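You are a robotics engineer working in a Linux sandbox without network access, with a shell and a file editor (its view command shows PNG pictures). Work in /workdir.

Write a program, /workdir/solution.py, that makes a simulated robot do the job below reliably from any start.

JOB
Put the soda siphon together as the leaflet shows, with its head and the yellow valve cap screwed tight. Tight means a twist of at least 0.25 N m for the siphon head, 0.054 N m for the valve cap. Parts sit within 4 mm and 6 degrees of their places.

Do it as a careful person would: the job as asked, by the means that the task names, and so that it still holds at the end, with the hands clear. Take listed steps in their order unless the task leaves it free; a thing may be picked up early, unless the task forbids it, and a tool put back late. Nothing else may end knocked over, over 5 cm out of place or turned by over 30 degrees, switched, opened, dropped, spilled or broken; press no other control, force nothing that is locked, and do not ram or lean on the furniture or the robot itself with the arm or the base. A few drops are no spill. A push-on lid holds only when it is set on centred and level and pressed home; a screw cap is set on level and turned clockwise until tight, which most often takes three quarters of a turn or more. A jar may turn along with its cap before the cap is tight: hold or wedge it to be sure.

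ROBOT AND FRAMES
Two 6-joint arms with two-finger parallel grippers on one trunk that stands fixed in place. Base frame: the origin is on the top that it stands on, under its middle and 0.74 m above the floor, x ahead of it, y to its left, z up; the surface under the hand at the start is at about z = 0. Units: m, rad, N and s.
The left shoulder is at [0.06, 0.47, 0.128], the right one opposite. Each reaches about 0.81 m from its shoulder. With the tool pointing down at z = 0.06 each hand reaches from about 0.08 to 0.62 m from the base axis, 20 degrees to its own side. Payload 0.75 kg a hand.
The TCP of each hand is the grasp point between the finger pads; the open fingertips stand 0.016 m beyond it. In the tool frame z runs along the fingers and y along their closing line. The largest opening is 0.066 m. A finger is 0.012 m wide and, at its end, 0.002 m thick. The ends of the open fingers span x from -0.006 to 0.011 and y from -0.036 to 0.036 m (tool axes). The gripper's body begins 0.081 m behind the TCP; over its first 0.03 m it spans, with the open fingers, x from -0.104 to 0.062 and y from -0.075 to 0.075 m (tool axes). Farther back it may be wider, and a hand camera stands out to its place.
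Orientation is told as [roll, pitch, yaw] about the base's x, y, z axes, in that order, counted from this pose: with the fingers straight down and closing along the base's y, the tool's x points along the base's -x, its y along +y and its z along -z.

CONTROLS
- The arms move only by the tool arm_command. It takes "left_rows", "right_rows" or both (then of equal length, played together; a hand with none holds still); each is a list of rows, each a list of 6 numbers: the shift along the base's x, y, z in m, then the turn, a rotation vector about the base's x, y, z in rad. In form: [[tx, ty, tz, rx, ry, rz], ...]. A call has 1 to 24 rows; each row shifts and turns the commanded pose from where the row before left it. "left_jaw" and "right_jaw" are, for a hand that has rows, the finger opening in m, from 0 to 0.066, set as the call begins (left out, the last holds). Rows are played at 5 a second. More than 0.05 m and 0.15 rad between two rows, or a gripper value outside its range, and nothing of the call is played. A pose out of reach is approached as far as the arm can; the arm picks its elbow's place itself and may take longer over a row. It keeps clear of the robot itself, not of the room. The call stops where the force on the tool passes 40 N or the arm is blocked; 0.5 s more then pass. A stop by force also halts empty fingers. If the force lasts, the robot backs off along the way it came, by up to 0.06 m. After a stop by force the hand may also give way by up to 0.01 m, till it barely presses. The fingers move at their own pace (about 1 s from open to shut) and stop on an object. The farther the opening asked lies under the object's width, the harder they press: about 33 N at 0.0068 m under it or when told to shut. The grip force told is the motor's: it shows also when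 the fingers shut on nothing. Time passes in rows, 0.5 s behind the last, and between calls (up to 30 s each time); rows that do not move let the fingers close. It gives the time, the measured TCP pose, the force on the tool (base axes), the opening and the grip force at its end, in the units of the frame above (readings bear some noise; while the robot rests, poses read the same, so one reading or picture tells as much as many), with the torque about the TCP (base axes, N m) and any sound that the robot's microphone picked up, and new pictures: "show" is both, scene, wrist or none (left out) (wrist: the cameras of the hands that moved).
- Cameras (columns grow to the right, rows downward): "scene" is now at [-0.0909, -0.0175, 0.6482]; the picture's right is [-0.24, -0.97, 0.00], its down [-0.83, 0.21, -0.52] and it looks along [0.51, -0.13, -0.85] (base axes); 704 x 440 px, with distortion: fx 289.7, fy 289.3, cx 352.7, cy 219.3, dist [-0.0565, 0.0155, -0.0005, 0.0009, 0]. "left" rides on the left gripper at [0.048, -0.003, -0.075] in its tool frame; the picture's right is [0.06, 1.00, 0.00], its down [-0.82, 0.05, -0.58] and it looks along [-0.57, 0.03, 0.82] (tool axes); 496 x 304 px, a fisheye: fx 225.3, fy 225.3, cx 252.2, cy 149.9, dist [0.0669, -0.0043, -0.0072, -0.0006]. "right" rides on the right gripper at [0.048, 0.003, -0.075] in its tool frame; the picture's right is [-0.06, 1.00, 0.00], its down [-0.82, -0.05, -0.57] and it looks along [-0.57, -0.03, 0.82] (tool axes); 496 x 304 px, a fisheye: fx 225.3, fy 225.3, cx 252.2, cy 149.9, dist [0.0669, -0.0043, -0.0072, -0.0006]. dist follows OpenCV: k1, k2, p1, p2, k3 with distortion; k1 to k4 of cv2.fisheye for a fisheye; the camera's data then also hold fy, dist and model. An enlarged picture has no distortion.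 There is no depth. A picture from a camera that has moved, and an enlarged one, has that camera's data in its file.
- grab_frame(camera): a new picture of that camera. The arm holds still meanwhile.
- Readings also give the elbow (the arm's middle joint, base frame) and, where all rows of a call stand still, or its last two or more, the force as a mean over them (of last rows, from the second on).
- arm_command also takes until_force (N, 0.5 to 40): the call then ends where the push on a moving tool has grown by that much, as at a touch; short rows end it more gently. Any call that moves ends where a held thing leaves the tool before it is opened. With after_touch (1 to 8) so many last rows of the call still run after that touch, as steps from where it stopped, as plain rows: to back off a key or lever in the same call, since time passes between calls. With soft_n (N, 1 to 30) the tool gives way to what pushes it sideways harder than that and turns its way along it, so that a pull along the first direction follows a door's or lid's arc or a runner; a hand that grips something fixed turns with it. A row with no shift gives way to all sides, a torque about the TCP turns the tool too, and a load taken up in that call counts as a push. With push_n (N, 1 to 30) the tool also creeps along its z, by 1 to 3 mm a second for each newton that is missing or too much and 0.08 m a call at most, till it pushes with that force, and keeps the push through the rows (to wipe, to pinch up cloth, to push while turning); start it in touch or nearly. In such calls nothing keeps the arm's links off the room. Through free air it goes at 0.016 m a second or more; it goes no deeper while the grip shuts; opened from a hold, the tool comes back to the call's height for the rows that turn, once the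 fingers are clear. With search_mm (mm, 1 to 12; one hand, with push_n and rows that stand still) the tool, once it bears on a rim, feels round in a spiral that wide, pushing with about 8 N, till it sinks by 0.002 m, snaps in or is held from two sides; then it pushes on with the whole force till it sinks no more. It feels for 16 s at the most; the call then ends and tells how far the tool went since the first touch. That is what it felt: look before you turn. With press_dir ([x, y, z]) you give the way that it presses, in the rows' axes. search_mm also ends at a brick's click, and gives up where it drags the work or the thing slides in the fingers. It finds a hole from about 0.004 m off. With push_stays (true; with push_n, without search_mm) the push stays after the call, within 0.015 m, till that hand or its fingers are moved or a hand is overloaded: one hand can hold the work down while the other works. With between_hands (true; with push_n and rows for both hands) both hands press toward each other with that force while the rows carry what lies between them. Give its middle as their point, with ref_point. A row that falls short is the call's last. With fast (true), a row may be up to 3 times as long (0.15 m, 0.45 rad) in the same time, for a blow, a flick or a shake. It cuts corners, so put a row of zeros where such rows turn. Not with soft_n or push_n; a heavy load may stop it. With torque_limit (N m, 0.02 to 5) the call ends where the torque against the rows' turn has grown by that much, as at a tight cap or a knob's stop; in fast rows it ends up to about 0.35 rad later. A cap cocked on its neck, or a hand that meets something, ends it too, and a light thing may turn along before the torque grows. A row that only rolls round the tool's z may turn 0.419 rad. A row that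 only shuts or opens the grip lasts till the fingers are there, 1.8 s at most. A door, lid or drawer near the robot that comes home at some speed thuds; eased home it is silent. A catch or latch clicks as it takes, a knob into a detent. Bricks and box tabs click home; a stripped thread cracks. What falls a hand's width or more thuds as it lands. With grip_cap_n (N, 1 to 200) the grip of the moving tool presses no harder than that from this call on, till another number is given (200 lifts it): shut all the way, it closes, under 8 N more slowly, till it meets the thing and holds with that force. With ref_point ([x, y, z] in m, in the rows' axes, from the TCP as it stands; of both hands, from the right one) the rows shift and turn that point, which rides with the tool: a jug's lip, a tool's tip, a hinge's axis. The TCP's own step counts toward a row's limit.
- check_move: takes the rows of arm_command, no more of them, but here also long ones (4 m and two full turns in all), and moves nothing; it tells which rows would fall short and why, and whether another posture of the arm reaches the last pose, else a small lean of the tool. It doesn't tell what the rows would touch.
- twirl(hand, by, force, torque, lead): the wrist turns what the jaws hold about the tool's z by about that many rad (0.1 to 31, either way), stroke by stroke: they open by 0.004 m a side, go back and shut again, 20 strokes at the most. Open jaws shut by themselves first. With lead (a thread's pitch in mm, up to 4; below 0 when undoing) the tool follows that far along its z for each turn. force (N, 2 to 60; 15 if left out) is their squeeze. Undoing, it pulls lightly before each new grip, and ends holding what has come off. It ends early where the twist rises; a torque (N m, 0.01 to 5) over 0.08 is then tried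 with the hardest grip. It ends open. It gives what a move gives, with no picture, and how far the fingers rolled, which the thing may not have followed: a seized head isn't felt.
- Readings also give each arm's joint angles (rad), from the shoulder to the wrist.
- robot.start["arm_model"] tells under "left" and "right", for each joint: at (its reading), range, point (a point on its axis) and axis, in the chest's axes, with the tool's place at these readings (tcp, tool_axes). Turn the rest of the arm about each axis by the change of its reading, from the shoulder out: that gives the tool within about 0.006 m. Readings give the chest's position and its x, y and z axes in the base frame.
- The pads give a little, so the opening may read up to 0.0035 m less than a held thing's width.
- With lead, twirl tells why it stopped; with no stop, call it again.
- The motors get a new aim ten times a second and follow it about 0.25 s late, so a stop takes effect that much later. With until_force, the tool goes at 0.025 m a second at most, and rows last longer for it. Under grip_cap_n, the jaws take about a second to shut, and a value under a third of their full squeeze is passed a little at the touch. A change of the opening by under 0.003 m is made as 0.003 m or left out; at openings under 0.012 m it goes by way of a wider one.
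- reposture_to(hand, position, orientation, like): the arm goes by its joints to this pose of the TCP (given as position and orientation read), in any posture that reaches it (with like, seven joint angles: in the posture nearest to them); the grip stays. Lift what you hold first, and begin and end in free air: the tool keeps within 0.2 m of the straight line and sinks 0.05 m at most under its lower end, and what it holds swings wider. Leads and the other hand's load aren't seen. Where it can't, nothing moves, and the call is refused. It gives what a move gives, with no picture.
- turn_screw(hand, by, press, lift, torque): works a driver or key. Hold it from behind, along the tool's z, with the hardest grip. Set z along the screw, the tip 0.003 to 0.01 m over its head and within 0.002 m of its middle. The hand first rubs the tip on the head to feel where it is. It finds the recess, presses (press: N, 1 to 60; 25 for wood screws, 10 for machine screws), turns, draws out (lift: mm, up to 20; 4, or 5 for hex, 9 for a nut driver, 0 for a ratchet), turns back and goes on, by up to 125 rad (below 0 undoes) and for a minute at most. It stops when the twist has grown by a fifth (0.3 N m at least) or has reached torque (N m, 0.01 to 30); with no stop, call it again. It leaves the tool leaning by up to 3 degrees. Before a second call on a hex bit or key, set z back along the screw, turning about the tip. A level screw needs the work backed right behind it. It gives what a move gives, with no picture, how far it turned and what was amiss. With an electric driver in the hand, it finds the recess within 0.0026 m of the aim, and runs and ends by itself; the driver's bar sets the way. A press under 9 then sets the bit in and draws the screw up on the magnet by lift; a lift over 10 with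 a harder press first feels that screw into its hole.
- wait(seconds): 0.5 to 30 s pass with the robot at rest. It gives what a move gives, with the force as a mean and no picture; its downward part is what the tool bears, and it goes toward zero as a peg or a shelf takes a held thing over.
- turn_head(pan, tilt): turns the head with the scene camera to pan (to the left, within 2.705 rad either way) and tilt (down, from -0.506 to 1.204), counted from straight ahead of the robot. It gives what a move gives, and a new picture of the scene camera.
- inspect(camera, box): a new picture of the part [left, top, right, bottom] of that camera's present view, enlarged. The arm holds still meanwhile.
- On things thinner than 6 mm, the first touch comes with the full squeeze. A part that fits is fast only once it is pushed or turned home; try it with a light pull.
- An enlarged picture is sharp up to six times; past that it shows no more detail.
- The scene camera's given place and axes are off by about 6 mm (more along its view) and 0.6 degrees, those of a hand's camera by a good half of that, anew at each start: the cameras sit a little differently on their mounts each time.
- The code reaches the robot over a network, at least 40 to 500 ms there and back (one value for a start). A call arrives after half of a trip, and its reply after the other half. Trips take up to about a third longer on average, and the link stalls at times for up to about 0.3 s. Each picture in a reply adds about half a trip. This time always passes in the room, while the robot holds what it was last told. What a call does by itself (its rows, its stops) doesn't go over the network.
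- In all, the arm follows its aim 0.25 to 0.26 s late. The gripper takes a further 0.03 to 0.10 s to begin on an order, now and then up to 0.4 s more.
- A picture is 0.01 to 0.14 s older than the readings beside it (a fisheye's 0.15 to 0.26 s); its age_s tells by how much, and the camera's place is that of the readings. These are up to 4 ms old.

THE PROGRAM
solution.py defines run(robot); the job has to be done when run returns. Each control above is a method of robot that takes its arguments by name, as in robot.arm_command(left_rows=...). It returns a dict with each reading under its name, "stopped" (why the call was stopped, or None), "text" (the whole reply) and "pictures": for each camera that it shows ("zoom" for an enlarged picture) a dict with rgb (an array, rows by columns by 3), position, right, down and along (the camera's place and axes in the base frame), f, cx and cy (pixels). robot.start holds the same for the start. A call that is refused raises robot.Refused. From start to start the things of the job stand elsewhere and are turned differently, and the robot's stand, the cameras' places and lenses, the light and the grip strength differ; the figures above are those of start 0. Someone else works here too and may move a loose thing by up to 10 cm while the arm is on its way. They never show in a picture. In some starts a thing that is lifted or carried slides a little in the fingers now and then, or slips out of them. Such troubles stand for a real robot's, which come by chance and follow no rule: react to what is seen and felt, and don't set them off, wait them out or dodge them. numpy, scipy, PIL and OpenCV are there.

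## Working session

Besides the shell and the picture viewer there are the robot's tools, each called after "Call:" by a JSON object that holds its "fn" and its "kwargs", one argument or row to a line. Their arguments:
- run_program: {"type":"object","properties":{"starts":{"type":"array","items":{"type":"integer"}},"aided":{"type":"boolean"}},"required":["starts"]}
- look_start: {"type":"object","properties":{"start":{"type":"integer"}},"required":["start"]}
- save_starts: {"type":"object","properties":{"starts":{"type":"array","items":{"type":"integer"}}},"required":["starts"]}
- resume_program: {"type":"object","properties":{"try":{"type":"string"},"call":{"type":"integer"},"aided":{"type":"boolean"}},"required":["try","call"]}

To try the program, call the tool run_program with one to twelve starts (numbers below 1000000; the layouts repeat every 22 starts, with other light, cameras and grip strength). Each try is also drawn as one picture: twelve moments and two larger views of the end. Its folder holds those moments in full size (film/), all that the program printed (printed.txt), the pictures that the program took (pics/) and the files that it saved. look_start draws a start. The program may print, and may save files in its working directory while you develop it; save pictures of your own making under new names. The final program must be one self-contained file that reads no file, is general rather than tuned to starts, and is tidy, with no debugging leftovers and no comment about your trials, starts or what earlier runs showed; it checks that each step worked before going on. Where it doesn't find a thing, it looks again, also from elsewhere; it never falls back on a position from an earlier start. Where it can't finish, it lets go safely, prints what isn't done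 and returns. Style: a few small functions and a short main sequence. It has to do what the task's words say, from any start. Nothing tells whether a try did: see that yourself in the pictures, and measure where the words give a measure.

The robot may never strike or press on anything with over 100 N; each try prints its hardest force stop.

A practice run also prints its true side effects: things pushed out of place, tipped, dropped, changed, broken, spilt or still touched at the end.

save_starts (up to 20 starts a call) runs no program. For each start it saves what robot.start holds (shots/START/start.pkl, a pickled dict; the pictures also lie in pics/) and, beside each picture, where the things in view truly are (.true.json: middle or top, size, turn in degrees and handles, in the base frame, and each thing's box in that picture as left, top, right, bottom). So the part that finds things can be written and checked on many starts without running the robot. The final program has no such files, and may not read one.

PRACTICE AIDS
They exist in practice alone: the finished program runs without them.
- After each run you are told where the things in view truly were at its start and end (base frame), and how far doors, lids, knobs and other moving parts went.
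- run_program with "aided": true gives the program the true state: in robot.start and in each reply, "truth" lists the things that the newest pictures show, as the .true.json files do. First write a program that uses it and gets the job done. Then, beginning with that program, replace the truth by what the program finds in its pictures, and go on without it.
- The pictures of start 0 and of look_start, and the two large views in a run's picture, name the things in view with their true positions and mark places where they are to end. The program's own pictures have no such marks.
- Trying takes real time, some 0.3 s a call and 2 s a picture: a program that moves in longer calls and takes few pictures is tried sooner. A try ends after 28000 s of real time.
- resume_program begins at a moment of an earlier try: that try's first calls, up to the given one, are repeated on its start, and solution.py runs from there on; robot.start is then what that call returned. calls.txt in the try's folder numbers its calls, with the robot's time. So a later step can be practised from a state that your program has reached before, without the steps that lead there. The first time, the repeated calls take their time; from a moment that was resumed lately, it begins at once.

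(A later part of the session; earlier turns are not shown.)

```bash
cd /workdir; sed -n '/= sealing ring/,$p' runs/012_start3/log.txt | cut -c1-330 | sed 's/ side .* F / F /' | head -120
```

```text
[118   210s] ===== sealing ring
[120   215s]   see s.ring 0.93/201 d1.5  | ring rel [ 39.1 241.6  35. ] tilt [-0. -0.] true [ 39. 240.  35.] 0 y-98.0
[121   217s] left jaws 0.059 {} -> 0.0586 0.0
[125   238s] left move by [  75.  229. -166.] to [231. 196. 116.] err [-1.8 -0.2  5. ] [ 0.   0.4 -0.2] q [-0.77  0.07  1.94 -0.4   1.38  2.19] w 0.0586
[127   239s]   see l.ring 0.93/162 d1.8  | ring rel [ 38.9 241.   35. ] tilt [ 0. -0.] true [ 39. 240.  35.] 0 y-98.0 off[ 1.4 -0.1 -0.1 -3.1  1.  -1.2]
[128   243s] left move by [-14.  -8. -42.] to [215. 189.  78.] err [ 0.8 -1.6 -1.2] [0.2 0.2 0.2] q [-0.81  0.13  2.03 -0.43  1.22  2.21] w 0.0586
[130   245s]   see l.ring 0.96/227 d0.5  | ring rel [ 38.9 240.3  35. ] tilt [ 0. -0.] true [ 39. 240.  35.] 0 y-98.0 off[ 1.4 -0.1 -0.1 -3.2  1.  -1.1]
[147   261s] left glide by [-11.7  -3.3 -25.8] err [-0.4  0.1  1.7] [-0.4 -0.1  0. ] left 25 19 17 12 8 5 2 2 2 1 1 1 2 1 1 1 1 F [0.0, -1.9, 5.5] w 0.0577
[149   262s]   see l.ring 0.94/248 d0.3  | ring rel [ 38.7 240.3  35. ] tilt [ 0. -0.] true [ 38. 240.  35.] 0 y-98.0 off[ 1.4 -0.1 -0.1 -3.2  0.9 -1.1]
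[151   265s] left glide by [ 0.3 -0.6 -1.6] err [-0.2  0.3  1.4] [-0.1 -0.5 -0. ] left 1 1 F [3.0, -2.0, 13.4] w 0.0584
[152   269s] left jaws 0.0 {'grip_cap_n': 8} -> 0.0323 6.5
[164   280s] left glide by [ 0.  0. 14.] err [0.4 0.5 0.8] [ 0.1 -0.5 -0.2] left 14 11 6 1 -0 -1 -0 -0 -0 -1 -0 -1 F [-0.3, -0.4, -0.5] w 0.0315
[166   282s]   see l.ring 0.75/154 d8.8  | ring rel [ 32.1 239.6  44.8] tilt [-0.9  2.3] true [ 38. 243.  50.] 1 y-98.0 off[ 1.4 -0.1 -0.1 -3.2  0.9 -1.1]
[170   304s] left move by [ -43. -234.  220.] to [161. -48. 287.] err [-0.2  1.4 -0.1] [ 0.1 -0.2 -0.3] q [-1.4   0.32  1.    0.05  1.37  0.05] w 0.0315
[174   306s]   see l.ring 0.76/144 d0.7, l.bottle 0.79/33 d2.5, l.sleeve 0.81/26 d27.6, s.ring 0.00/None d-1.0, s.bottle 0.76/89 d2.6, s.sleeve 0.65/20 d15.8, r.ring 0.83/94 d26.2, r.bottle 0.33/127 d19.9, r.sleeve 0.59/112 d22.5  | ring rel [ -1.4   9.2 265.3] tilt [-0.   0.5] true [ -3.   8. 270.] 3 y-19.0 | sleeve rel [  0.7 
[175   314s] left move by [  2.  -9. -20.] to [163. -63. 260.] err [-0.4  0.3  0.9] [ 0.3 -0.   0.1] q [-1.41  0.35  1.03  0.06  1.32  0.04] w 0.0315
[179   316s]   see l.ring 0.76/157 d14.5, l.bottle 0.91/35 d8.6, l.sleeve 0.75/181 d3.8, s.ring 0.00/None d-1.0, s.bottle 0.94/67 d1.6, s.sleeve 0.83/54 d1.8, r.ring 0.60/153 d9.6, r.bottle 0.82/130 d6.2, r.sleeve 0.79/160 d5.1  | ring rel [ -0.6  -1.2 251.5] tilt [ 0.9 -0.1] true [ -1.  -1. 252.] 3 y-19.0 | sleeve rel [ -0.3  -
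[184   326s] left glide by [ 0.3  1.5 -7.6] err [0.7 0.9 1. ] [ 0.2 -0.2 -0.3] left 5 -0 -0 1 1 F [-1.4, 6.9, -5.1] w 0.0315
[188   327s]   see l.ring 0.76/160 d7.3, l.bottle 0.80/30 d1.6, l.sleeve 0.73/151 d1.4, s.ring 0.00/None d-1.0, s.bottle 0.98/59 d1.6, s.sleeve 0.84/45 d3.3, r.ring 0.35/190 d6.9, r.bottle 0.91/81 d2.9, r.sleeve 0.82/157 d4.4  | ring rel [  1.2  -5.3 240.5] tilt [-1.2 -1. ] true [  0.   2. 246.] 2 y-19.0 | sleeve rel [ -0.4  -0.
[200   344s] left glide by [-1.7  5.7 -9.6] err [-0.3 -0.4  0.2] [-0.4 -0.   0.1] left 5 4 1 -1 -1 -1 -0 0 2 2 0 0 F [0.0, -1.5, 1.3] w 0.0315
[204   345s]   see l.ring 0.75/158 d0.8, l.bottle 0.91/43 d0.5, l.sleeve 0.88/81 d1.1, s.ring 0.00/None d-1.0, s.bottle 1.00/45 d2.8, s.sleeve 0.00/None d-1.0, r.ring 0.31/177 d6.4, r.bottle 0.92/102 d2.6, r.sleeve 0.28/87 d4.8  | ring rel [ -0.9  -0.1 230. ] tilt [-0.6  0.1] true [ -2.   7. 236.] 3 y-19.0 | sleeve rel [ -1.3   
[205   352s] left jaws 0.049 {} -> 0.0495 0.0
[206   355s] left move by [-3. 17. 44.] to [156. -35. 297.] err [-0.8  0.3 -2.1] [0.  0.3 0. ] q [-1.39  0.27  1.06  0.04  1.38  0.05] w 0.0495
[209   357s]   see r.bottle 0.89/101 d3.5, r.ring 0.94/223 d8.5, l.bottle 0.92/39 d2.3, l.ring 0.98/216 d4.6  | ring rel [ -1.6   6.  233.2] tilt [16.5  4.9] true [ -2.   5. 233.] 18 y-18.0 off[ 0.2 -0.7 -0.7  2.4 -0.8 -0.2]
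[209   357s] ===== riser tube
[211   362s]   see s.tube 0.87/158 d6.3  | tube rel [ 27.9 171.5 107.9] tilt [0.1 0. ] true [ 27. 172. 108.] 0 y-98.0
[212   364s] left jaws 0.044 {} -> 0.0441 0.0
[215   381s] left move by [ 87. 158. -42.] to [245. 126. 254.] err [0.8 0.  3.9] [-0.   0.1 -0.2] q [-0.74  0.36  1.28 -0.82  2.03  2.  ] w 0.0441
[217   382s]   see l.tube 0.85/123 d1.8  | tube rel [ 28.3 172.1 107.9] tilt [-0.  0.] true [ 27. 172. 108.] 0 y-98.0 off[ 1.2 -0.3  0.  -3.5  0.3 -1.7]
[218   386s] left move by [-28.  -7. -30.] to [217. 119. 229.] err [ 1.3  0.5 -1.1] [-0.1  0.   0.2] q [-0.79  0.33  1.44 -0.8   1.91  2.09] w 0.0441
[220   388s]   see l.tube 0.83/162 d0.4  | tube rel [ 29.2 172.5 107.9] tilt [-0.  0.] true [ 27. 172. 108.] 0 y-98.0 off[ 1.2 -0.4 -0.  -3.2  0.2 -1.8]
[228   396s] left glide by [-20.8  -5.7 -17.6] err [-0.4 -0.7  0.3] [ 0.5  0.7 -0.8] left 23 19 16 11 7 2 -0 -0 F [-1.4, 0.3, -3.3] w 0.0441
[230   398s]   see l.tube 0.84/125 d1.2  | tube rel [ 28.2 172.4 107.9] tilt [0. 0.] true [ 27. 172. 108.] 0 y-98.0 off[ 1.2 -0.4 -0.  -3.2  0.2 -1.8]
[236   404s] left glide by [-0.6  0.8 -1.1] err [0.  0.7 1.5] [-0.3 -0.  -0.1] left 1 0 0 2 1 1 F [-1.4, 0.6, -2.5] w 0.0441
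[237   406s] left jaws 0.0 {'grip_cap_n': 200} -> 0.0166 19.7
[247   415s] left glide by [ 0.  0. 36.] err [-0.2 -0.1  0.4] [-0.1 -0.3  0. ] left 33 28 23 19 12 8 2 -0 -1 -0 F [3.6, -2.6, 0.6] w 0.0166
[249   417s]   see l.tube 0.90/120 d0.8  | tube rel [ 31.  172.7 144.4] tilt [-0.1 -1.9] true [ 28. 172. 144.] 1 y-98.0 off[ 1.2 -0.4 -0.  -3.3  0.2 -1.8]
[253   435s] left move by [-86. -57. 134.] to [110.  58. 382.] err [-11.2 -29.1  16.5] [-4.3  4.3  7.9] q [-1.13  0.74  0.21 -1.34  2.17  1.22] w 0.0166
[256   437s]   see s.tube 0.83/162 d5.1, s.bottle 0.88/60 d1.5, s.ring 0.93/140 d3.1, r.tube 1.00/119 d7.1, r.bottle 0.74/65 d6.7, r.ring 0.93/132 d2.8  | tube rel [-77.5  79.3 295.9] tilt [-4.7  4.8] true [-77.  79. 296.] 7 y-108.0 | ring rel [ -1.5   5.3 233.2] tilt [16.8  4.7] true [ -2.   5. 233.] 18 y-18.0 off[ 1.2 -0.4 -0.
[258   448s] left move by [ 18.  11. -17.] to [116.  40. 382.] err [ -2.4 -16.6   3.6] [-2.3  2.1  3.9] q [-1.11  0.7   0.29 -1.24  2.16  1.26] w 0.0166
[261   450s]   see s.tube 0.99/84 d5.2, s.bottle 0.91/80 d0.5, s.ring 0.96/186 d0.6, r.tube 1.00/135 d5.6, r.bottle 0.84/62 d2.9, r.ring 0.91/172 d0.3  | tube rel [-58.2  80.1 289.8] tilt [-3.4  1.5] true [-58.  80. 290.] 4 y-104.0 | ring rel [ -1.5   5.6 233.3] tilt [16.9  4.7] true [ -2.   5. 233.] 18 y-18.0 off[ 1.2 -0.4 -0. 
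[275   466s] left glide by [ 60.1 -70.6  62. ] err [-37.4  41.7 -45.9] [-9.   0.2  5.7] left 107 104 102 99 97 95 89 86 81 76 73 73 73 72 F [1.4, -1.5, -0.9] w 0.0166
[278   468s]   see s.tube 0.97/175 d1.6, s.bottle 0.93/85 d0.9, s.ring 0.96/201 d0.4, r.tube 0.97/126 d2.3, r.bottle 0.92/65 d1.0, r.ring 0.94/186 d0.5  | tube rel [-38.   61.  304.6] tilt [-9.1 -0.5] true [-38.  61. 305.] 9 y-98.0 | ring rel [ -1.4   5.6 233.3] tilt [16.9  4.7] true [ -2.   5. 233.] 18 y-18.0 off[ 1.2 -0.4 -0. 
[293   485s] left glide by [ 36.5 -43.3  24.2] err [-10.9  12.1  -8.2] [-13.7  -0.9   7.8] left 59 53 51 49 46 41 38 35 33 29 27 25 23 22 18 F [0.1, 1.5, 0.5] w 0.0166
[296   487s]   see s.tube 0.99/153 d1.9, s.bottle 0.75/91 d4.0, s.ring 0.95/187 d0.5, r.tube 0.99/81 d3.8, r.bottle 0.93/60 d1.1, r.ring 0.92/188 d0.6  | tube rel [-16.4  39.3 319.6] tilt [-12.9  -1.5] true [-16.  39. 318.] 13 y-90.0 | ring rel [ -1.    3.6 233.5] tilt [17.7  4.9] true [ -1.   4. 234.] 19 y-18.0 off[ 1.2 -0.4 -0
[329   522s] left glide by [ 14.9 -27.7 -35.6] err [ -9.4  16.2 -20.8] [-2.6  3.   6.6] left 41 28 30 28 20 15 14 9 4 -0 -1 -14 -11 -2 -7 -15 -19 -14 -14 -14 -14 -15 -14 -14 -27 -24 -21 -21 -18 -19 -14 -12 -3 side 1.0 5.8 1.8 1.3 1.2 2.8 2.5 2.7 2.9 0.7 0.8 8.0 9.5 12.4 19.1 25.0 28.7 27.7 27.8 27.5 25.3 25.3 24.5 23.3 32.3 36.0
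[332   523s]   see s.tube 0.22/146 d7.8, s.bottle 0.67/67 d3.2, s.ring 0.46/154 d3.4, r.tube 0.09/78 d6.2, r.bottle 0.86/65 d0.6, r.ring 0.26/179 d4.5  | tube rel [ -6.7  18.5 266.1] tilt [-3.   2.7] true [-24.   9. 268.] 16 y-90.0 | ring rel [ -1.5   5.2 233.5] tilt [17.3  4.8] true [  4.   0. 232.] 14 y-1.0 off[ 1.2 -0.4 -0.  
[345   539s] left glide by [  5.7 -15.4 -25.9] err [-0.7  0.7  4. ] [-1.9 -0.6  1.6] left 28 19 14 8 6 5 4 4 3 3 3 3 4 F [-1.6, 6.4, 8.3] w 0.0168
[348   541s]   see s.tube 0.92/165 d14.8, s.bottle 0.54/95 d6.3, s.ring 0.57/151 d2.7, r.tube 0.99/144 d4.0, r.bottle 0.80/54 d1.7, r.ring 0.94/178 d2.6  | tube rel [-18.7  -5.  244.7] tilt [-6.9 12.7] true [-20.  -4. 247.] 14 y-90.0 | ring rel [  0.8  -1.5 232.1] tilt [  7.2 -13.4] true [  0.  -1. 233.] 16 y1.0 off[ 1.2 -0.4 -0
[351   548s]    !! arm_command stopped in row 1 (left hand): the held thing left the tool; the commanded pose is now the measured one ['heard: thud', 'stopped in row 1 (left hand): the held thing left the tool; the commanded pose is now the measured one']
[351   548s] Traceback (most recent call last):
  File "solution.py", line 875, in run
    try: _run(Rec(robot))
         ~~~~^^^^^^^^^^^^
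  File "solution.py", line 760, in run
    stack(cell, part, below)
    ~~~~~^^^^^^^^^^^^^^^^^^^
  File "solution.py", line 722, in stack
    arm.glide(goal, point)
    ~~~~~~~~~^^^^^^^^^^^^^
  File "solution.py", line 860, in glide
    DBG['trace'] = []; start = self.pose(point); ok = _glide(self, goal, point, *a, **k)
                                                      ~~~~~~^^^^^^^^^^^^^^^^^^^^^^^^^^^^
  File "solution.py", line 470, in glide
    way = self.nudge(change, self.pose(point), way)
  File "solution.py", line 454, in nudge
    self.drive([self.aim + step + lead(self.q + step, new_way) - lead(self.q, way)])
    ~~~~~~~~~~^^^^^^^^^^^^^^^^^^^^^^^^^^^^^^^^^^^^^^^^^^^^^^^^^^^^^^^^^^^^^^^^^^^^^^
  File "solution.py", line 857, in drive
    _drive(self, aims); DBG.setdefault('trace', []).append((self.pose, 0))
    ~~~~~~^^^^^^^^^^^^
  File "solution.py", line 425, in drive
    raise Setback(f'the {self.side} arm was stopped ({self.reply["stopped"]})')
<run_path>.Setback: the left arm was stopped (stopped in row 1 (left hand): the held thing left the tool; the commanded pose is now the measured one)
```

```bash
cd /workdir; ls; wc -l src/*; cat src/a_geom.py
```

```text
__pycache__
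build.sh
dev
mont.py
pics
runs
shots
solution.py
src
start0
v
  123 src/a_geom.py
  166 src/b_vision.py
  204 src/c_arm.py
  139 src/d_cell.py
   89 src/debug.py
  107 src/e_job.py
   49 src/t1.py
   18 src/t2.py
  895 total
"""Puts a soda siphon together: neck sleeve, sealing ring, riser tube, siphon head, valve cap.

The left hand stacks the three loose parts into the bottle and then holds its neck, while the right hand screws on
the head and the cap. Every pose comes from fitting the outline of a part to the edges in enlarged pictures.
"""
from collections import namedtuple
from copy import copy
from itertools import product

import cv2
import numpy as np
from scipy.spatial import ConvexHull
from scipy.spatial.transform import Rotation

X, Y, Z = np.eye(3)
DOWN = np.diag([-1., 1., -1.])
MM = 1e-3


class Setback(Exception):
    """A step did not work out."""


# ---------------------------------------------------------------- geometry

def norm(v):
    return np.linalg.norm(v, axis=-1)


def unit(v):
    return v/np.maximum(norm(v), 1e-12)[..., None]


def rotation(vector):
    return cv2.Rodrigues(np.array(vector, float))[0]


def arc(a, b):
    """The shortest turn, as a rotation vector, from direction a to direction b."""
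    return unit(np.cross(a, b))*np.arctan2(norm(np.cross(a, b)), a @ b)


class Pose:
    """A rigid placement: rotation matrix R and position p."""

    def __init__(self, R=np.eye(3), p=np.zeros(3)):
        self.R, self.p, self.z = np.array(R, float), np.array(p, float), np.array(R, float)[:, 2]

    def __call__(self, points):
        return np.asarray(points) @ self.R.T + self.p

    def __matmul__(self, other):
        return Pose(self.R @ other.R, self(other.p))

    def __sub__(self, other):
        return np.r_[self.p - other.p, Rotation.from_matrix(self.R @ other.R.T).as_rotvec()]

    def inv(self):
        return Pose(self.R.T, -self.p @ self.R)

    def moved(self, shift=0., turn=(0, 0, 0)):
        return Pose(rotation(turn) @ self.R, self.p + shift)


def tool_axes(azimuth, tilt):
    """The tool pointing down, raised by tilt toward that azimuth."""
    return rotation(azimuth*Z) @ rotation(-tilt*Y) @ DOWN


class Shape:
    """A turned outline of (radius, height, marks) and straight edges, in mm.

    Mark c: a circle shows at that corner. Mark s: the stretch that follows shows in silhouette."""

    def __init__(self, outline=(), lines=()):
        self.corners = np.array([corner[:2] for corner in outline]).reshape(-1, 2)*MM
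        self.marks = [corner[2:] and corner[2] for corner in outline]
        self.lines = np.reshape(lines, (-1, 2, 3))*MM
        self.section = np.zeros((2500, 250), np.uint8)
        if outline:
            cv2.fillPoly(self.section, [np.int32((self.corners + [0, 0.25])*5e3*16)], 1, shift=4)
            self.section = cv2.erode(self.section, np.ones((3, 3)))

    def contains(self, points):
        r, z = np.hypot(points[..., 0], points[..., 1]), points[..., 2] + 0.25
        return self.section[np.clip(np.int32(z*5e3 + .5), 0, 2499), np.clip(np.int32(r*5e3 + .5), 0, 249)] > 0

    def contour(self, eye, gap):
        """Points, about gap apart, and tangents of the edges that show from eye."""
        bearing, far = np.arctan2(eye[1], eye[0]), np.hypot(eye[0], eye[1])
        lines, points, tangents = list(self.lines), [], []
        for (r, z), (r2, z2), marks in zip(self.corners, self.corners[1:], self.marks):
            if 'c' in marks:
                a = np.linspace(0, 2*np.pi, int(np.clip(2*np.pi*r/gap, 12, 120)), endpoint=False) + bearing
                points.append(np.c_[r*np.cos(a), r*np.sin(a), z + 0*a])
                tangents.append(np.c_[-np.sin(a), np.cos(a), 0*a])
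            if 's' in marks and abs(cosine := (r - (r2 - r)*(z - eye[2])/(z2 - z))/far) < 0.98:
                for a in bearing + np.arccos(cosine)*np.array([-1, 1]):
                    lines.append(np.array([[r*np.cos(a), r*np.sin(a), z], [r2*np.cos(a), r2*np.sin(a), z2]]))
        for start, end in lines:
            n = int(np.clip(norm(np.cross(unit(eye - start), end - start))/gap, 1, 120))
            points.append(start + np.outer((np.arange(n) + .5)/n, end - start))
            tangents.append(np.tile(unit(end - start), (n, 1)))
        return np.vstack(points), np.vstack(tangents)


class Hull:
    """The convex solid around points given in mm; it only hides things."""

    def __init__(self, points):
        self.faces = ConvexHull(np.array(points)*MM).equations

    def contains(self, points):
        return (points @ self.faces[:, :3].T + self.faces[:, 3]).max(-1) < 0


class Body:
    """A shape at a pose. What lies under the height `sunk` of its own frame is out of sight."""

    def __init__(self, shape, pose, sunk=-1.):
        self.shape, self.pose, self.sunk = shape, pose, sunk
```

```bash
cd /workdir; cat src/b_vision.py src/c_arm.py
```

```text
# ---------------------------------------------------------------- fitting outlines to pictures

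Match = namedtuple('Match', 'view body points pixels normals weights')
RAY = np.r_[0.6:12:0.7, 12:60:1.5, 60:250:5]*MM


class View:
    """An enlarged picture, taken by the camera `eye`."""

    def __init__(self, picture, eye):
        self.eye, self.rgb, self.f = eye, picture['rgb'], picture['f']
        self.middle = np.array([picture['cx'], picture['cy']])
        smooth = cv2.GaussianBlur(np.float32(self.rgb), (0, 0), 1.0)
        self.slopes = cv2.Sobel(smooth, -1, 1, 0)/8, cv2.Sobel(smooth, -1, 0, 1)/8
        self.noise = max(0.12, 0.8*np.median(norm(self.slopes[0])))
        self.maps = [self.edge_map(angle) for angle in np.arange(12)*np.pi/12]

    def distinct(self, gx, gy, nx, ny):
        """The slope across a line with the normal (nx, ny), and how clearly (0 to 1) it makes an edge."""
        across = norm(gx*nx + gy*ny)
        excess = np.maximum(across - 2*norm(gy*nx - gx*ny) - self.noise, 0)
        return across, excess/(excess + 3*self.noise)

    def edge_map(self, angle):
        """How much each pixel of the half-size picture stands out as an edge with its normal at that angle."""
        half = [cv2.resize(slope, None, fx=.5, fy=.5, interpolation=cv2.INTER_AREA) for slope in self.slopes]
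        clear = self.distinct(*half, np.float32(np.cos(angle)), np.float32(np.sin(angle)))[1]
        clear = cv2.GaussianBlur(cv2.dilate(clear, np.ones((3, 3))), (0, 0), 1.0)
        return clear - 0.6*cv2.blur(clear, (15, 15))

    def project(self, points):
        local = self.eye.pose.inv()(points)
        return local[..., :2]/np.maximum(local[..., 2:], MM)*self.f + self.middle

    def outline(self, body, blockers, margin=4, gap=5):
        """The visible contour points of a body: in its own frame, in pixels, and their normals in the picture."""
        eye = self.eye.pose.p
        points, tangents = body.shape.contour(body.pose.inv()(eye), gap*norm(body.pose.p - eye)/self.f)
        pixels = self.project(body.pose(points))
        along = unit(self.project(body.pose(points + 1e-5*tangents)) - pixels)
        inside = np.all((pixels > margin) & (pixels < np.array(self.rgb.shape[1::-1]) - 1 - margin), axis=1)
        shown = np.flatnonzero(inside & (points[:, 2] >= body.sunk))
        for blocker in (body, *blockers):
            start, end = blocker.pose.inv()(body.pose(points[shown])), blocker.pose.inv()(eye)
            steps = np.minimum(RAY, norm(end - start)[:, None] - 0.02)
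            shown = shown[~blocker.shape.contains(start[:, None] + unit(end - start)[:, None]*steps[..., None]).any(1)]
        return points[shown], pixels[shown], (along[:, ::-1]*[1, -1])[shown]

    def match(self, body, blockers, reach):
        """Pairs each visible contour point with the likeliest edge within reach (pixels) along its normal."""
        points, pixels, normals = self.outline(body, blockers)
        if not len(points):
            return Match(self, body, points, pixels, normals, np.zeros(0))
        offsets, rows = np.arange(-reach - .5, reach + .6, .5), np.arange(len(points))
        sideways = np.arange(-3, 3.1, 1.5)[:, None]*(normals[:, ::-1]*[-1, 1])[:, None, None]
        at = np.float32(pixels[:, None, None] + offsets[:, None, None]*normals[:, None, None] + sideways)
        slopes = [cv2.remap(slope, at.reshape(len(at), -1, 2), None, cv2.INTER_LINEAR).reshape(len(at), -1, 5, 3).mean(2)
                  for slope in self.slopes]
        across, clear = self.distinct(*slopes, normals[:, :1, None], normals[:, 1:, None])
        a, b, c = across[:, :-2], across[:, 1:-1], across[:, 2:]
        clear = clear[:, 1:-1]*((b >= a) & (b > c))
        best = np.argmax(clear*np.exp(-(offsets[1:-1]/reach)**2), axis=1)
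        fine = np.clip((a - c)[rows, best]/np.minimum(2*(a - 2*b + c)[rows, best], -1e-6), -1, 1)
        found = pixels + (offsets[1:-1][best] + fine/2)[:, None]*normals
        return Match(self, body, points, found, normals, clear[rows, best])


def misfit(match):
    return ((match.pixels - match.view.project(match.body.pose(match.points)))*match.normals).sum(1)


def spread(shift, turn):
    return np.diag(np.r_[np.ones(3)*shift, np.ones(3)*turn]**2)


def adjust(matches, priors, slack=np.inf, rounds=3):
    """Moves the bodies and cameras in priors, {body: (expected pose, covariance)}, till the matches agree."""
    slots = {body: slice(6*i, 6*i + 6) for i, body in enumerate(priors)}
    for _ in range(rounds):
        normal, pull = np.zeros((6*len(slots), 6*len(slots))), np.zeros(6*len(slots))
        for body, (pose, covariance) in priors.items():
            weight = np.linalg.inv(covariance)
            normal[slots[body], slots[body]], pull[slots[body]] = weight, weight @ (pose - body.pose)
        for match in matches:
            eye, world, error = match.view.eye, match.body.pose(match.points), misfit(match)
            local, jacobian = eye.pose.inv()(world), np.zeros((len(world), len(pull)))
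            slant = -(match.normals*local[:, :2]).sum(1)/local[:, 2]
            rate = np.c_[match.normals, slant]*match.view.f/local[:, 2:] @ eye.pose.R.T
            for body, sign in ((match.body, 1), (eye, -1)):
                if body in slots:
                    jacobian[:, slots[body]] = sign*np.c_[rate, np.cross(world - body.pose.p, rate)]
            weights = match.weights/(1 + (error/slack)**2)**2/6
            normal, pull = normal + jacobian.T*weights @ jacobian, pull + jacobian.T*weights @ error
        step = np.linalg.solve(normal, pull)
        for body, slot in slots.items():
            body.pose = body.pose.moved(step[slot][:3], step[slot][3:])


def fit(view, body, blockers, covariance):
    """Draws the body onto the nearest edges; gives the share of its contour that lies on one, and that match."""
    priors = {body: (body.pose, covariance)}
    for reach in (8, 6, 4, 3, 2, 2):
        match = view.match(body, blockers, reach)
        adjust([match], priors, 0.35*reach, 2)
    hits = (np.abs(misfit(match)) < 1.2) & (match.weights > 0.2)
    return hits.sum()/max(len(hits), 20), match._replace(weights=match.weights*hits)


def slide(view, body, blockers, radius):
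    """Shifts the body across the view, by up to radius, to where its contour meets the most edges; gives a score."""
    scale = view.eye.pose.inv()(body.pose.p)[2]/view.f
    k = int(np.clip(radius/scale/2, 1, 150)) + 1
    points, pixels, normals = view.outline(body, blockers, margin=2 - 2*k, gap=10)
    score = np.zeros((2*k + 1, 2*k + 1), np.float32)
    directions = np.int32(np.round(np.arctan2(normals[:, 1], normals[:, 0])*12/np.pi)) % 12
    for (u, v), direction in zip(np.int32(pixels//2) - k, directions):
        patch = view.maps[direction][max(v, 0):max(v + 2*k + 1, 0), max(u, 0):max(u + 2*k + 1, 0)]
        score[max(-v, 0):, max(-u, 0):][:patch.shape[0], :patch.shape[1]] += patch
    if len(points):
        v, u = np.unravel_index(score.argmax(), score.shape)
        depth = view.eye.pose.inv()(body.pose(points.mean(0)))[2]
        body.pose = body.pose.moved(view.eye.pose.R[:, :2] @ [u - k, v - k]*2*depth/view.f)
    return score.max()/max(len(points), 20)


def search(view, body, blockers, doubt, lean):
    """Looks for the body up to doubt (m) and lean (rad) from where it is expected; gives what fit gives."""
    seen = view.outline(body, blockers)[0]
    if len(seen) < 12:
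        return 0., None
    middle, trials = body.pose(seen.mean(0)), []
    for sample in (0.5 + np.outer(np.arange(6 + int(1200*doubt + 60*lean)), [0.8192, 0.6710, 0.5497])) % 1*2 - 1:
        trial = copy(body)
        place = middle + doubt*sample[0]*unit(middle - view.eye.pose.p)
        trial.pose = Pose(rotation(body.pose.R[:, :2] @ sample[1:]*lean), place) @ body.pose.moved(-middle)
        trials.append((slide(view, trial, blockers, doubt), trial))
    trials.sort(key=lambda entry: -entry[0])
    return max((fit(view, trial, blockers, spread(doubt, lean)) for _, trial in trials[:4]), key=lambda found: found[0])


class Camera:
    """One of the robot's cameras, at its best known pose."""

    def __init__(self, robot, name, picture):
        self.robot, self.name, self.lens = robot, name, picture
        axes = np.transpose([picture['right'], picture['down'], picture['along']])
        self.pose = Pose(Rotation.from_matrix(axes).as_matrix(), picture['position'])

    def pixels(self, points):
        local, lens = self.pose.inv()(points), self.lens
        angle = np.arctan2(norm(local[:, :2]), local[:, 2])
        radius = angle if lens['model'] == 'fisheye' else np.tan(np.minimum(angle, 1.2))
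        radius = radius*(1 + lens['dist'][0]*radius**2 + lens['dist'][1]*radius**4)
        return unit(local[:, :2])*radius[:, None]*lens['f'] + [lens['cx'], lens['cy']]

    def zoom(self, points, radius):
        """An enlarged view of the balls of that radius around those of the points that are in sight, or None."""
        size, pixels = np.array(self.lens['rgb'].shape[1::-1]), self.pixels(points)
        reach = radius*self.lens['f']/norm(points - self.pose.p)[:, None]
        shown = np.all((pixels > -reach/3) & (pixels < size + reach/3), axis=1)
        if not shown.any():
            return None
        box = np.clip([(pixels - reach)[shown].min(0), (pixels + reach)[shown].max(0)], 0, size)
        return View(self.robot.inspect(camera=self.name, box=np.int32(box).ravel().tolist())['pictures']['zoom'], self)


# ---------------------------------------------------------------- arms

AXES = np.array([Z, Y, Y, Z, Y, Z])
LINKS = np.array([0*Z, 0.06*X + 0.3*Z, 0.3*Z, 0*Z, 0.2*Z, 0*Z])
LIMITS = np.array([[-3.054, -1.815, 0.035, -3.054, -1.833, -3.054], [3.054, 1.222, 3.107, 3.054, 2.199, 3.054]])
JOINT_DOUBT = np.diag(np.array([0.015, 0.03, 0.03, 0.04, 0.05, 0.04])**2)
FINE = np.array([0.3*MM, 0.3*MM, 1*MM, 0.015, 0.015, 0.015])
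OPEN = 0.066

# The gripper in its tool frame (mm): a finger's y counts from its pad; balls are centre and radius.
FINGER_EDGES = np.array([[(17, 20, -25), (9, 1.55, 16)], [(6, 0, 16), (-1, 0, 16)], [(-1, 0, 16), (-23.3, 6.17, -45)]])
FINGER = np.array([(9, 0, 16), (9, 2, 16), (-1, 0, 16), (-1, 2, 16), (17, 0, -25), (17, 20, -25), (-8, 20, -25),
                   (22, 6, -80), (22, 40, -80), (-30, 6, -80), (-30, 40, -80), (-23.3, 6, -45)])
FINGER_HULLS = Hull(FINGER), Hull(FINGER*[1, -1, 1])
FINGER_BALLS = np.array([(3, 2, 9, 7), (2, 10, -20, 15), (0, 20, -52, 22)])
HAND_HULL = Hull([*product((-35, 35), (-75, 75), (-70, -130)), *product((-104, 62), (-30, 30), (-81, -120)),
                  *product((-35, 35), (-35, 35), (-230,))])
HAND_BALLS = np.array([(0, 45, -105, 30), (0, -45, -105, 30), (40, 0, -95, 25), (-75, 0, -105, 32), (0, 0, -120, 40),
                       (0, 0, -170, 42), (0, 0, -210, 45)])


def placed(pose, balls):
    return np.c_[pose(balls[:, :3]*MM), balls[:, 3]*MM]


def eased(count):
    """Fractions of a way, for that many rows at full pace, that start and end gently."""
    count = int(1.5*count) + 1
    return (1 - np.cos(np.pi*np.arange(1, count + 1)/count))/2


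def lead(q, way):
    """How far ahead of the joints the aim has to be for them to move that way."""
    stretch = max(0., q[1] + 0.4)
    return (way*np.array([2.5, 9 + 14*stretch, 7, 4, 4, 2]) - [0, 6 + 30*stretch, 0, 0, 0, 0])*1e-3


class Arm:
    """One arm. Its soft joints are steered one by one against their friction, and what its camera shows corrects
    its readings. Poses and `joints` are the best guess at the true ones; `q` and `aim` are as read and as told."""

    def __init__(self, robot, side):
        self.robot, self.side = robot, side
        self.shoulder = np.array([0.06, 0.47 if side == 'left' else -0.47, 0.128])
        self.offset = np.zeros(6)
        self.camera, self.mount, self.load = Camera(robot, side, robot.start['pictures'][side]), Pose(), None
        camera = self.camera.pose
        self.read(robot.start)
        self.aim = self.solve(Pose(DOWN, self.pose.p), self.q)
        self.mount, self.camera.pose = self.pose.inv() @ camera, camera

    @property
    def pose(self):
        return self.camera.pose @ self.mount.inv()

    @property
    def joints(self):
        return self.q + self.offset

    def frames(self, q):
        """The frames at the far ends of the six links; the last one is the tool's."""
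        frames = [Pose(p=self.shoulder)]
        for angle, axis, link in zip(q, AXES, LINKS):
            R = frames[-1].R @ rotation(angle*axis)
            frames.append(Pose(R, frames[-1].p + R @ link))
        return frames[1:]

    def jacobian(self, q, point):
        frames = self.frames(q)
        axes = np.array([frame.R @ axis for frame, axis in zip(frames, AXES)])
        return np.c_[np.cross(axes, point - [self.shoulder, *(frame.p for frame in frames[:5])]), axes].T

    def solve(self, pose, near):
        """The joint angles for a tool pose, with the wrist's posture that lies nearest."""
        x, y, z = pose.p - norm(LINKS[4])*pose.z - self.shoulder
        upper, fore, kink = norm(LINKS[1]), norm(LINKS[2]), np.arctan2(LINKS[1, 0], LINKS[1, 2])
        bend = np.arccos(np.clip((x*x + y*y + z*z - upper**2 - fore**2)/(2*upper*fore), -1, 1))
        lean = np.arctan2(np.hypot(x, y), z) - np.arctan2(fore*np.sin(bend), upper + fore*np.cos(bend))
        W = (rotation(np.arctan2(y, x)*Z) @ rotation((lean + bend)*Y)).T @ pose.R
        postures = [np.array([np.arctan2(y, x), lean - kink, bend + kink, np.arctan2(s*W[1, 2], s*W[0, 2]),
                              s*np.arccos(np.clip(W[2, 2], -1, 1)), np.arctan2(s*W[2, 1], -s*W[2, 0])]) for s in (1, -1)]
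        return min(postures, key=lambda q: np.abs(q - near)[3:5].sum())

    def read(self, reply):
        side = self.side
        tool = Pose(Rotation.from_euler('xyz', reply[side + '_orientation']).as_matrix() @ DOWN, reply[side + '_position'])
        q = np.delete(reply[side + '_joint angles'], 2)*([-1, 1, 1, -1, 1, -1] if side == 'left' else 1)
        weights = np.r_[1, 1, 1, .15, .15, .15]
        J = weights[:, None]*self.jacobian(q, tool.p)
        self.q = q + np.linalg.solve(J.T @ J + 4e-4*np.eye(6), J.T @ (weights*(tool - self.frames(q)[-1])))
        self.reply, self.width = reply, reply[side + '_grip_width']
        self.camera.pose = self.frames(self.joints)[-1] @ self.mount
        if self.load:
            self.load.follow()

    def camera_doubt(self):
        J = self.jacobian(self.joints, self.camera.pose.p)
        return J @ JOINT_DOUBT @ J.T + spread(1e-4, 1e-3)

    def believe_camera(self):
        """Sets the joints' offsets so that the camera lies where its pictures have put it."""
        seen = self.camera.pose
        for _ in range(3):
            self.camera.pose = self.frames(self.joints)[-1] @ self.mount
            J = self.jacobian(self.joints, self.camera.pose.p)
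            self.offset = self.offset + JOINT_DOUBT @ J.T @ np.linalg.solve(self.camera_doubt(), seen - self.camera.pose)

    def blockers(self):
        fingers = [Body(hull, self.pose @ Pose(p=side*self.width/2*Y)) for hull, side in zip(FINGER_HULLS, (1, -1))]
        return [*fingers, Body(HAND_HULL, self.pose)]

    def balls(self, q):
        """Balls that cover forearm, hand and load at these joint angles."""
        frames, finger = self.frames(q), FINGER_BALLS + [0, self.width/2/MM, 0, 0]
        balls = [placed(frames[2], np.array([(0, 0, z, 40) for z in (-60, -130, -200)])),
                 placed(frames[5], np.vstack([HAND_BALLS, finger, finger*[1, -1, 1, 1]]))]
        return np.vstack(balls + ([placed(frames[5] @ self.load.local, self.load.balls)] if self.load else []))

    def send(self, aims, **options):
        """Plays joint aims as rows; gives whether all of them were played."""
        rows, pose = [], self.frames(self.aim)[-1]
        for aim in np.clip(aims, *(LIMITS + [[0.02], [-0.02]])):
            count = 1 + int(np.abs(aim - self.aim) @ [15, 15, 12, 8, 8, 8])
            for self.aim in np.linspace(self.aim, aim, count + 1)[1:]:
                before, pose = pose, self.frames(self.aim)[-1]
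                rows.append((pose - before).tolist())
        for first in range(0, len(rows), 24):
            self.read(self.robot.arm_command(**{self.side + '_rows': rows[first:first + 24]}, **options))
            if self.reply['stopped']:
                self.aim = self.q + lead(self.q, 0)
                return False
        return True

    def drive(self, aims):
        if not self.send(aims):
            raise Setback(f'the {self.side} arm was stopped ({self.reply["stopped"]})')

    def follow(self, path):
        """Moves along a path of joint angles, with the aim so far ahead of each joint as its friction needs."""
        path = np.vstack([self.q, path - self.offset])
        ways = np.clip(np.diff(path, axis=0)*len(path)/0.004, -1, 1)
        aims = [q + lead(q, way) for q, way in zip(path, [ways[0], *ways])]
        self.drive([*aims, aims[-1], path[-1] + lead(path[-1], 0)])
        self.aim = self.q + lead(self.q, 0)

    def line(self, start, goal, pace):
        """Joint angles along the straight way from joint angles to a tool pose, at pace (m a row)."""
        pose, path = self.frames(start)[-1], [start]
        step = goal - pose
        for share in eased(max(norm(step[:3]), norm(step[3:])/5)/pace):
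            path.append(self.solve(pose.moved(share*step[:3], share*step[3:]), path[-1]))
        return np.array(path[1:])

    def move(self, goal, pace=0.008):
        self.follow(self.line(self.joints, goal, pace))

    def nudge(self, change, point, way):
        """One small step of a point; gives the joints' new ways. Shoulder and elbow only turn back where it pays."""
        J, options = self.jacobian(self.joints, point)/FINE[:, None], []
        for used in product([1], [1, 0], [1, 0], [1], [1], [1]):
            step = np.linalg.solve((J*used).T @ (J*used) + 400*np.eye(6), (J*used).T @ (change/FINE))
            options.append((norm(J @ step - change/FINE)**2 + 0.8*np.sum((used*(step*way <= 0))[1:3]), step))
        step = min(options, key=lambda option: option[0])[1]
        new_way = np.clip(way + step/[4e-3, 1e-6, 1e-6, 4e-3, 4e-3, 4e-3], -1, 1)
        self.drive([self.aim + step + lead(self.q + step, new_way) - lead(self.q, way)])
        return new_way

    def glide(self, goal, point=np.zeros(3), step=3*MM, give=12*MM):
        """Takes a point of the tool frame straight to its place in small, corrected steps.

        Ends early where something holds it back by `give`; gives the distance that is left."""
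        start, way, told = self.pose(point), np.zeros(6), 0.
        along = unit(goal(point) - start)
        for _ in range(int(1.5*norm(goal(point) - start)/step) + 9):
            error = np.r_[goal(point) - self.pose(point), (goal - self.pose)[3:]]
            if norm(error/FINE) < 2.2 or told - (self.pose(point) - start) @ along > give:
                break
            far = max(error[:3] @ along - step/2, 0)
            change = 0.6*error + np.r_[along*(min(far, step) - 0.6*far), 0, 0, 0]
            told += change[:3] @ along*(far > 0)
            way = self.nudge(change, self.pose(point), way)
        if way.any():
            self.drive([self.aim - lead(self.q, way) + lead(self.q, 0)])
        return norm(goal(point) - self.pose(point))

    def jaws(self, opening, **options):
        self.send([self.aim]*(2 + int(abs(opening - self.width)/0.012)), **{self.side + '_jaw': opening}, **options)

    def calibrate(self):
        """Finds how the camera sits on the hand from where it sees the fingers."""
        matches, prior = [], {self.camera: (self.camera.pose, spread(0.004, 0.007))}
        tool = self.pose
        for opening in (0.03, OPEN):
            self.jaws(opening)
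            edges = FINGER_EDGES + self.width/2/MM*Y
            fingers = Body(Shape(lines=[edges, edges*[1, -1, 1]]), tool)
            self.camera.pose = prior[self.camera][0]
            hits, match = search(self.camera.zoom(tool([0*Z]), 0.048), fingers, [], 0.01, 0.012)
            if hits > 0.5:
                matches.append(match._replace(body=fingers))
        adjust(matches, prior)
        self.mount = tool.inv() @ self.camera.pose
```

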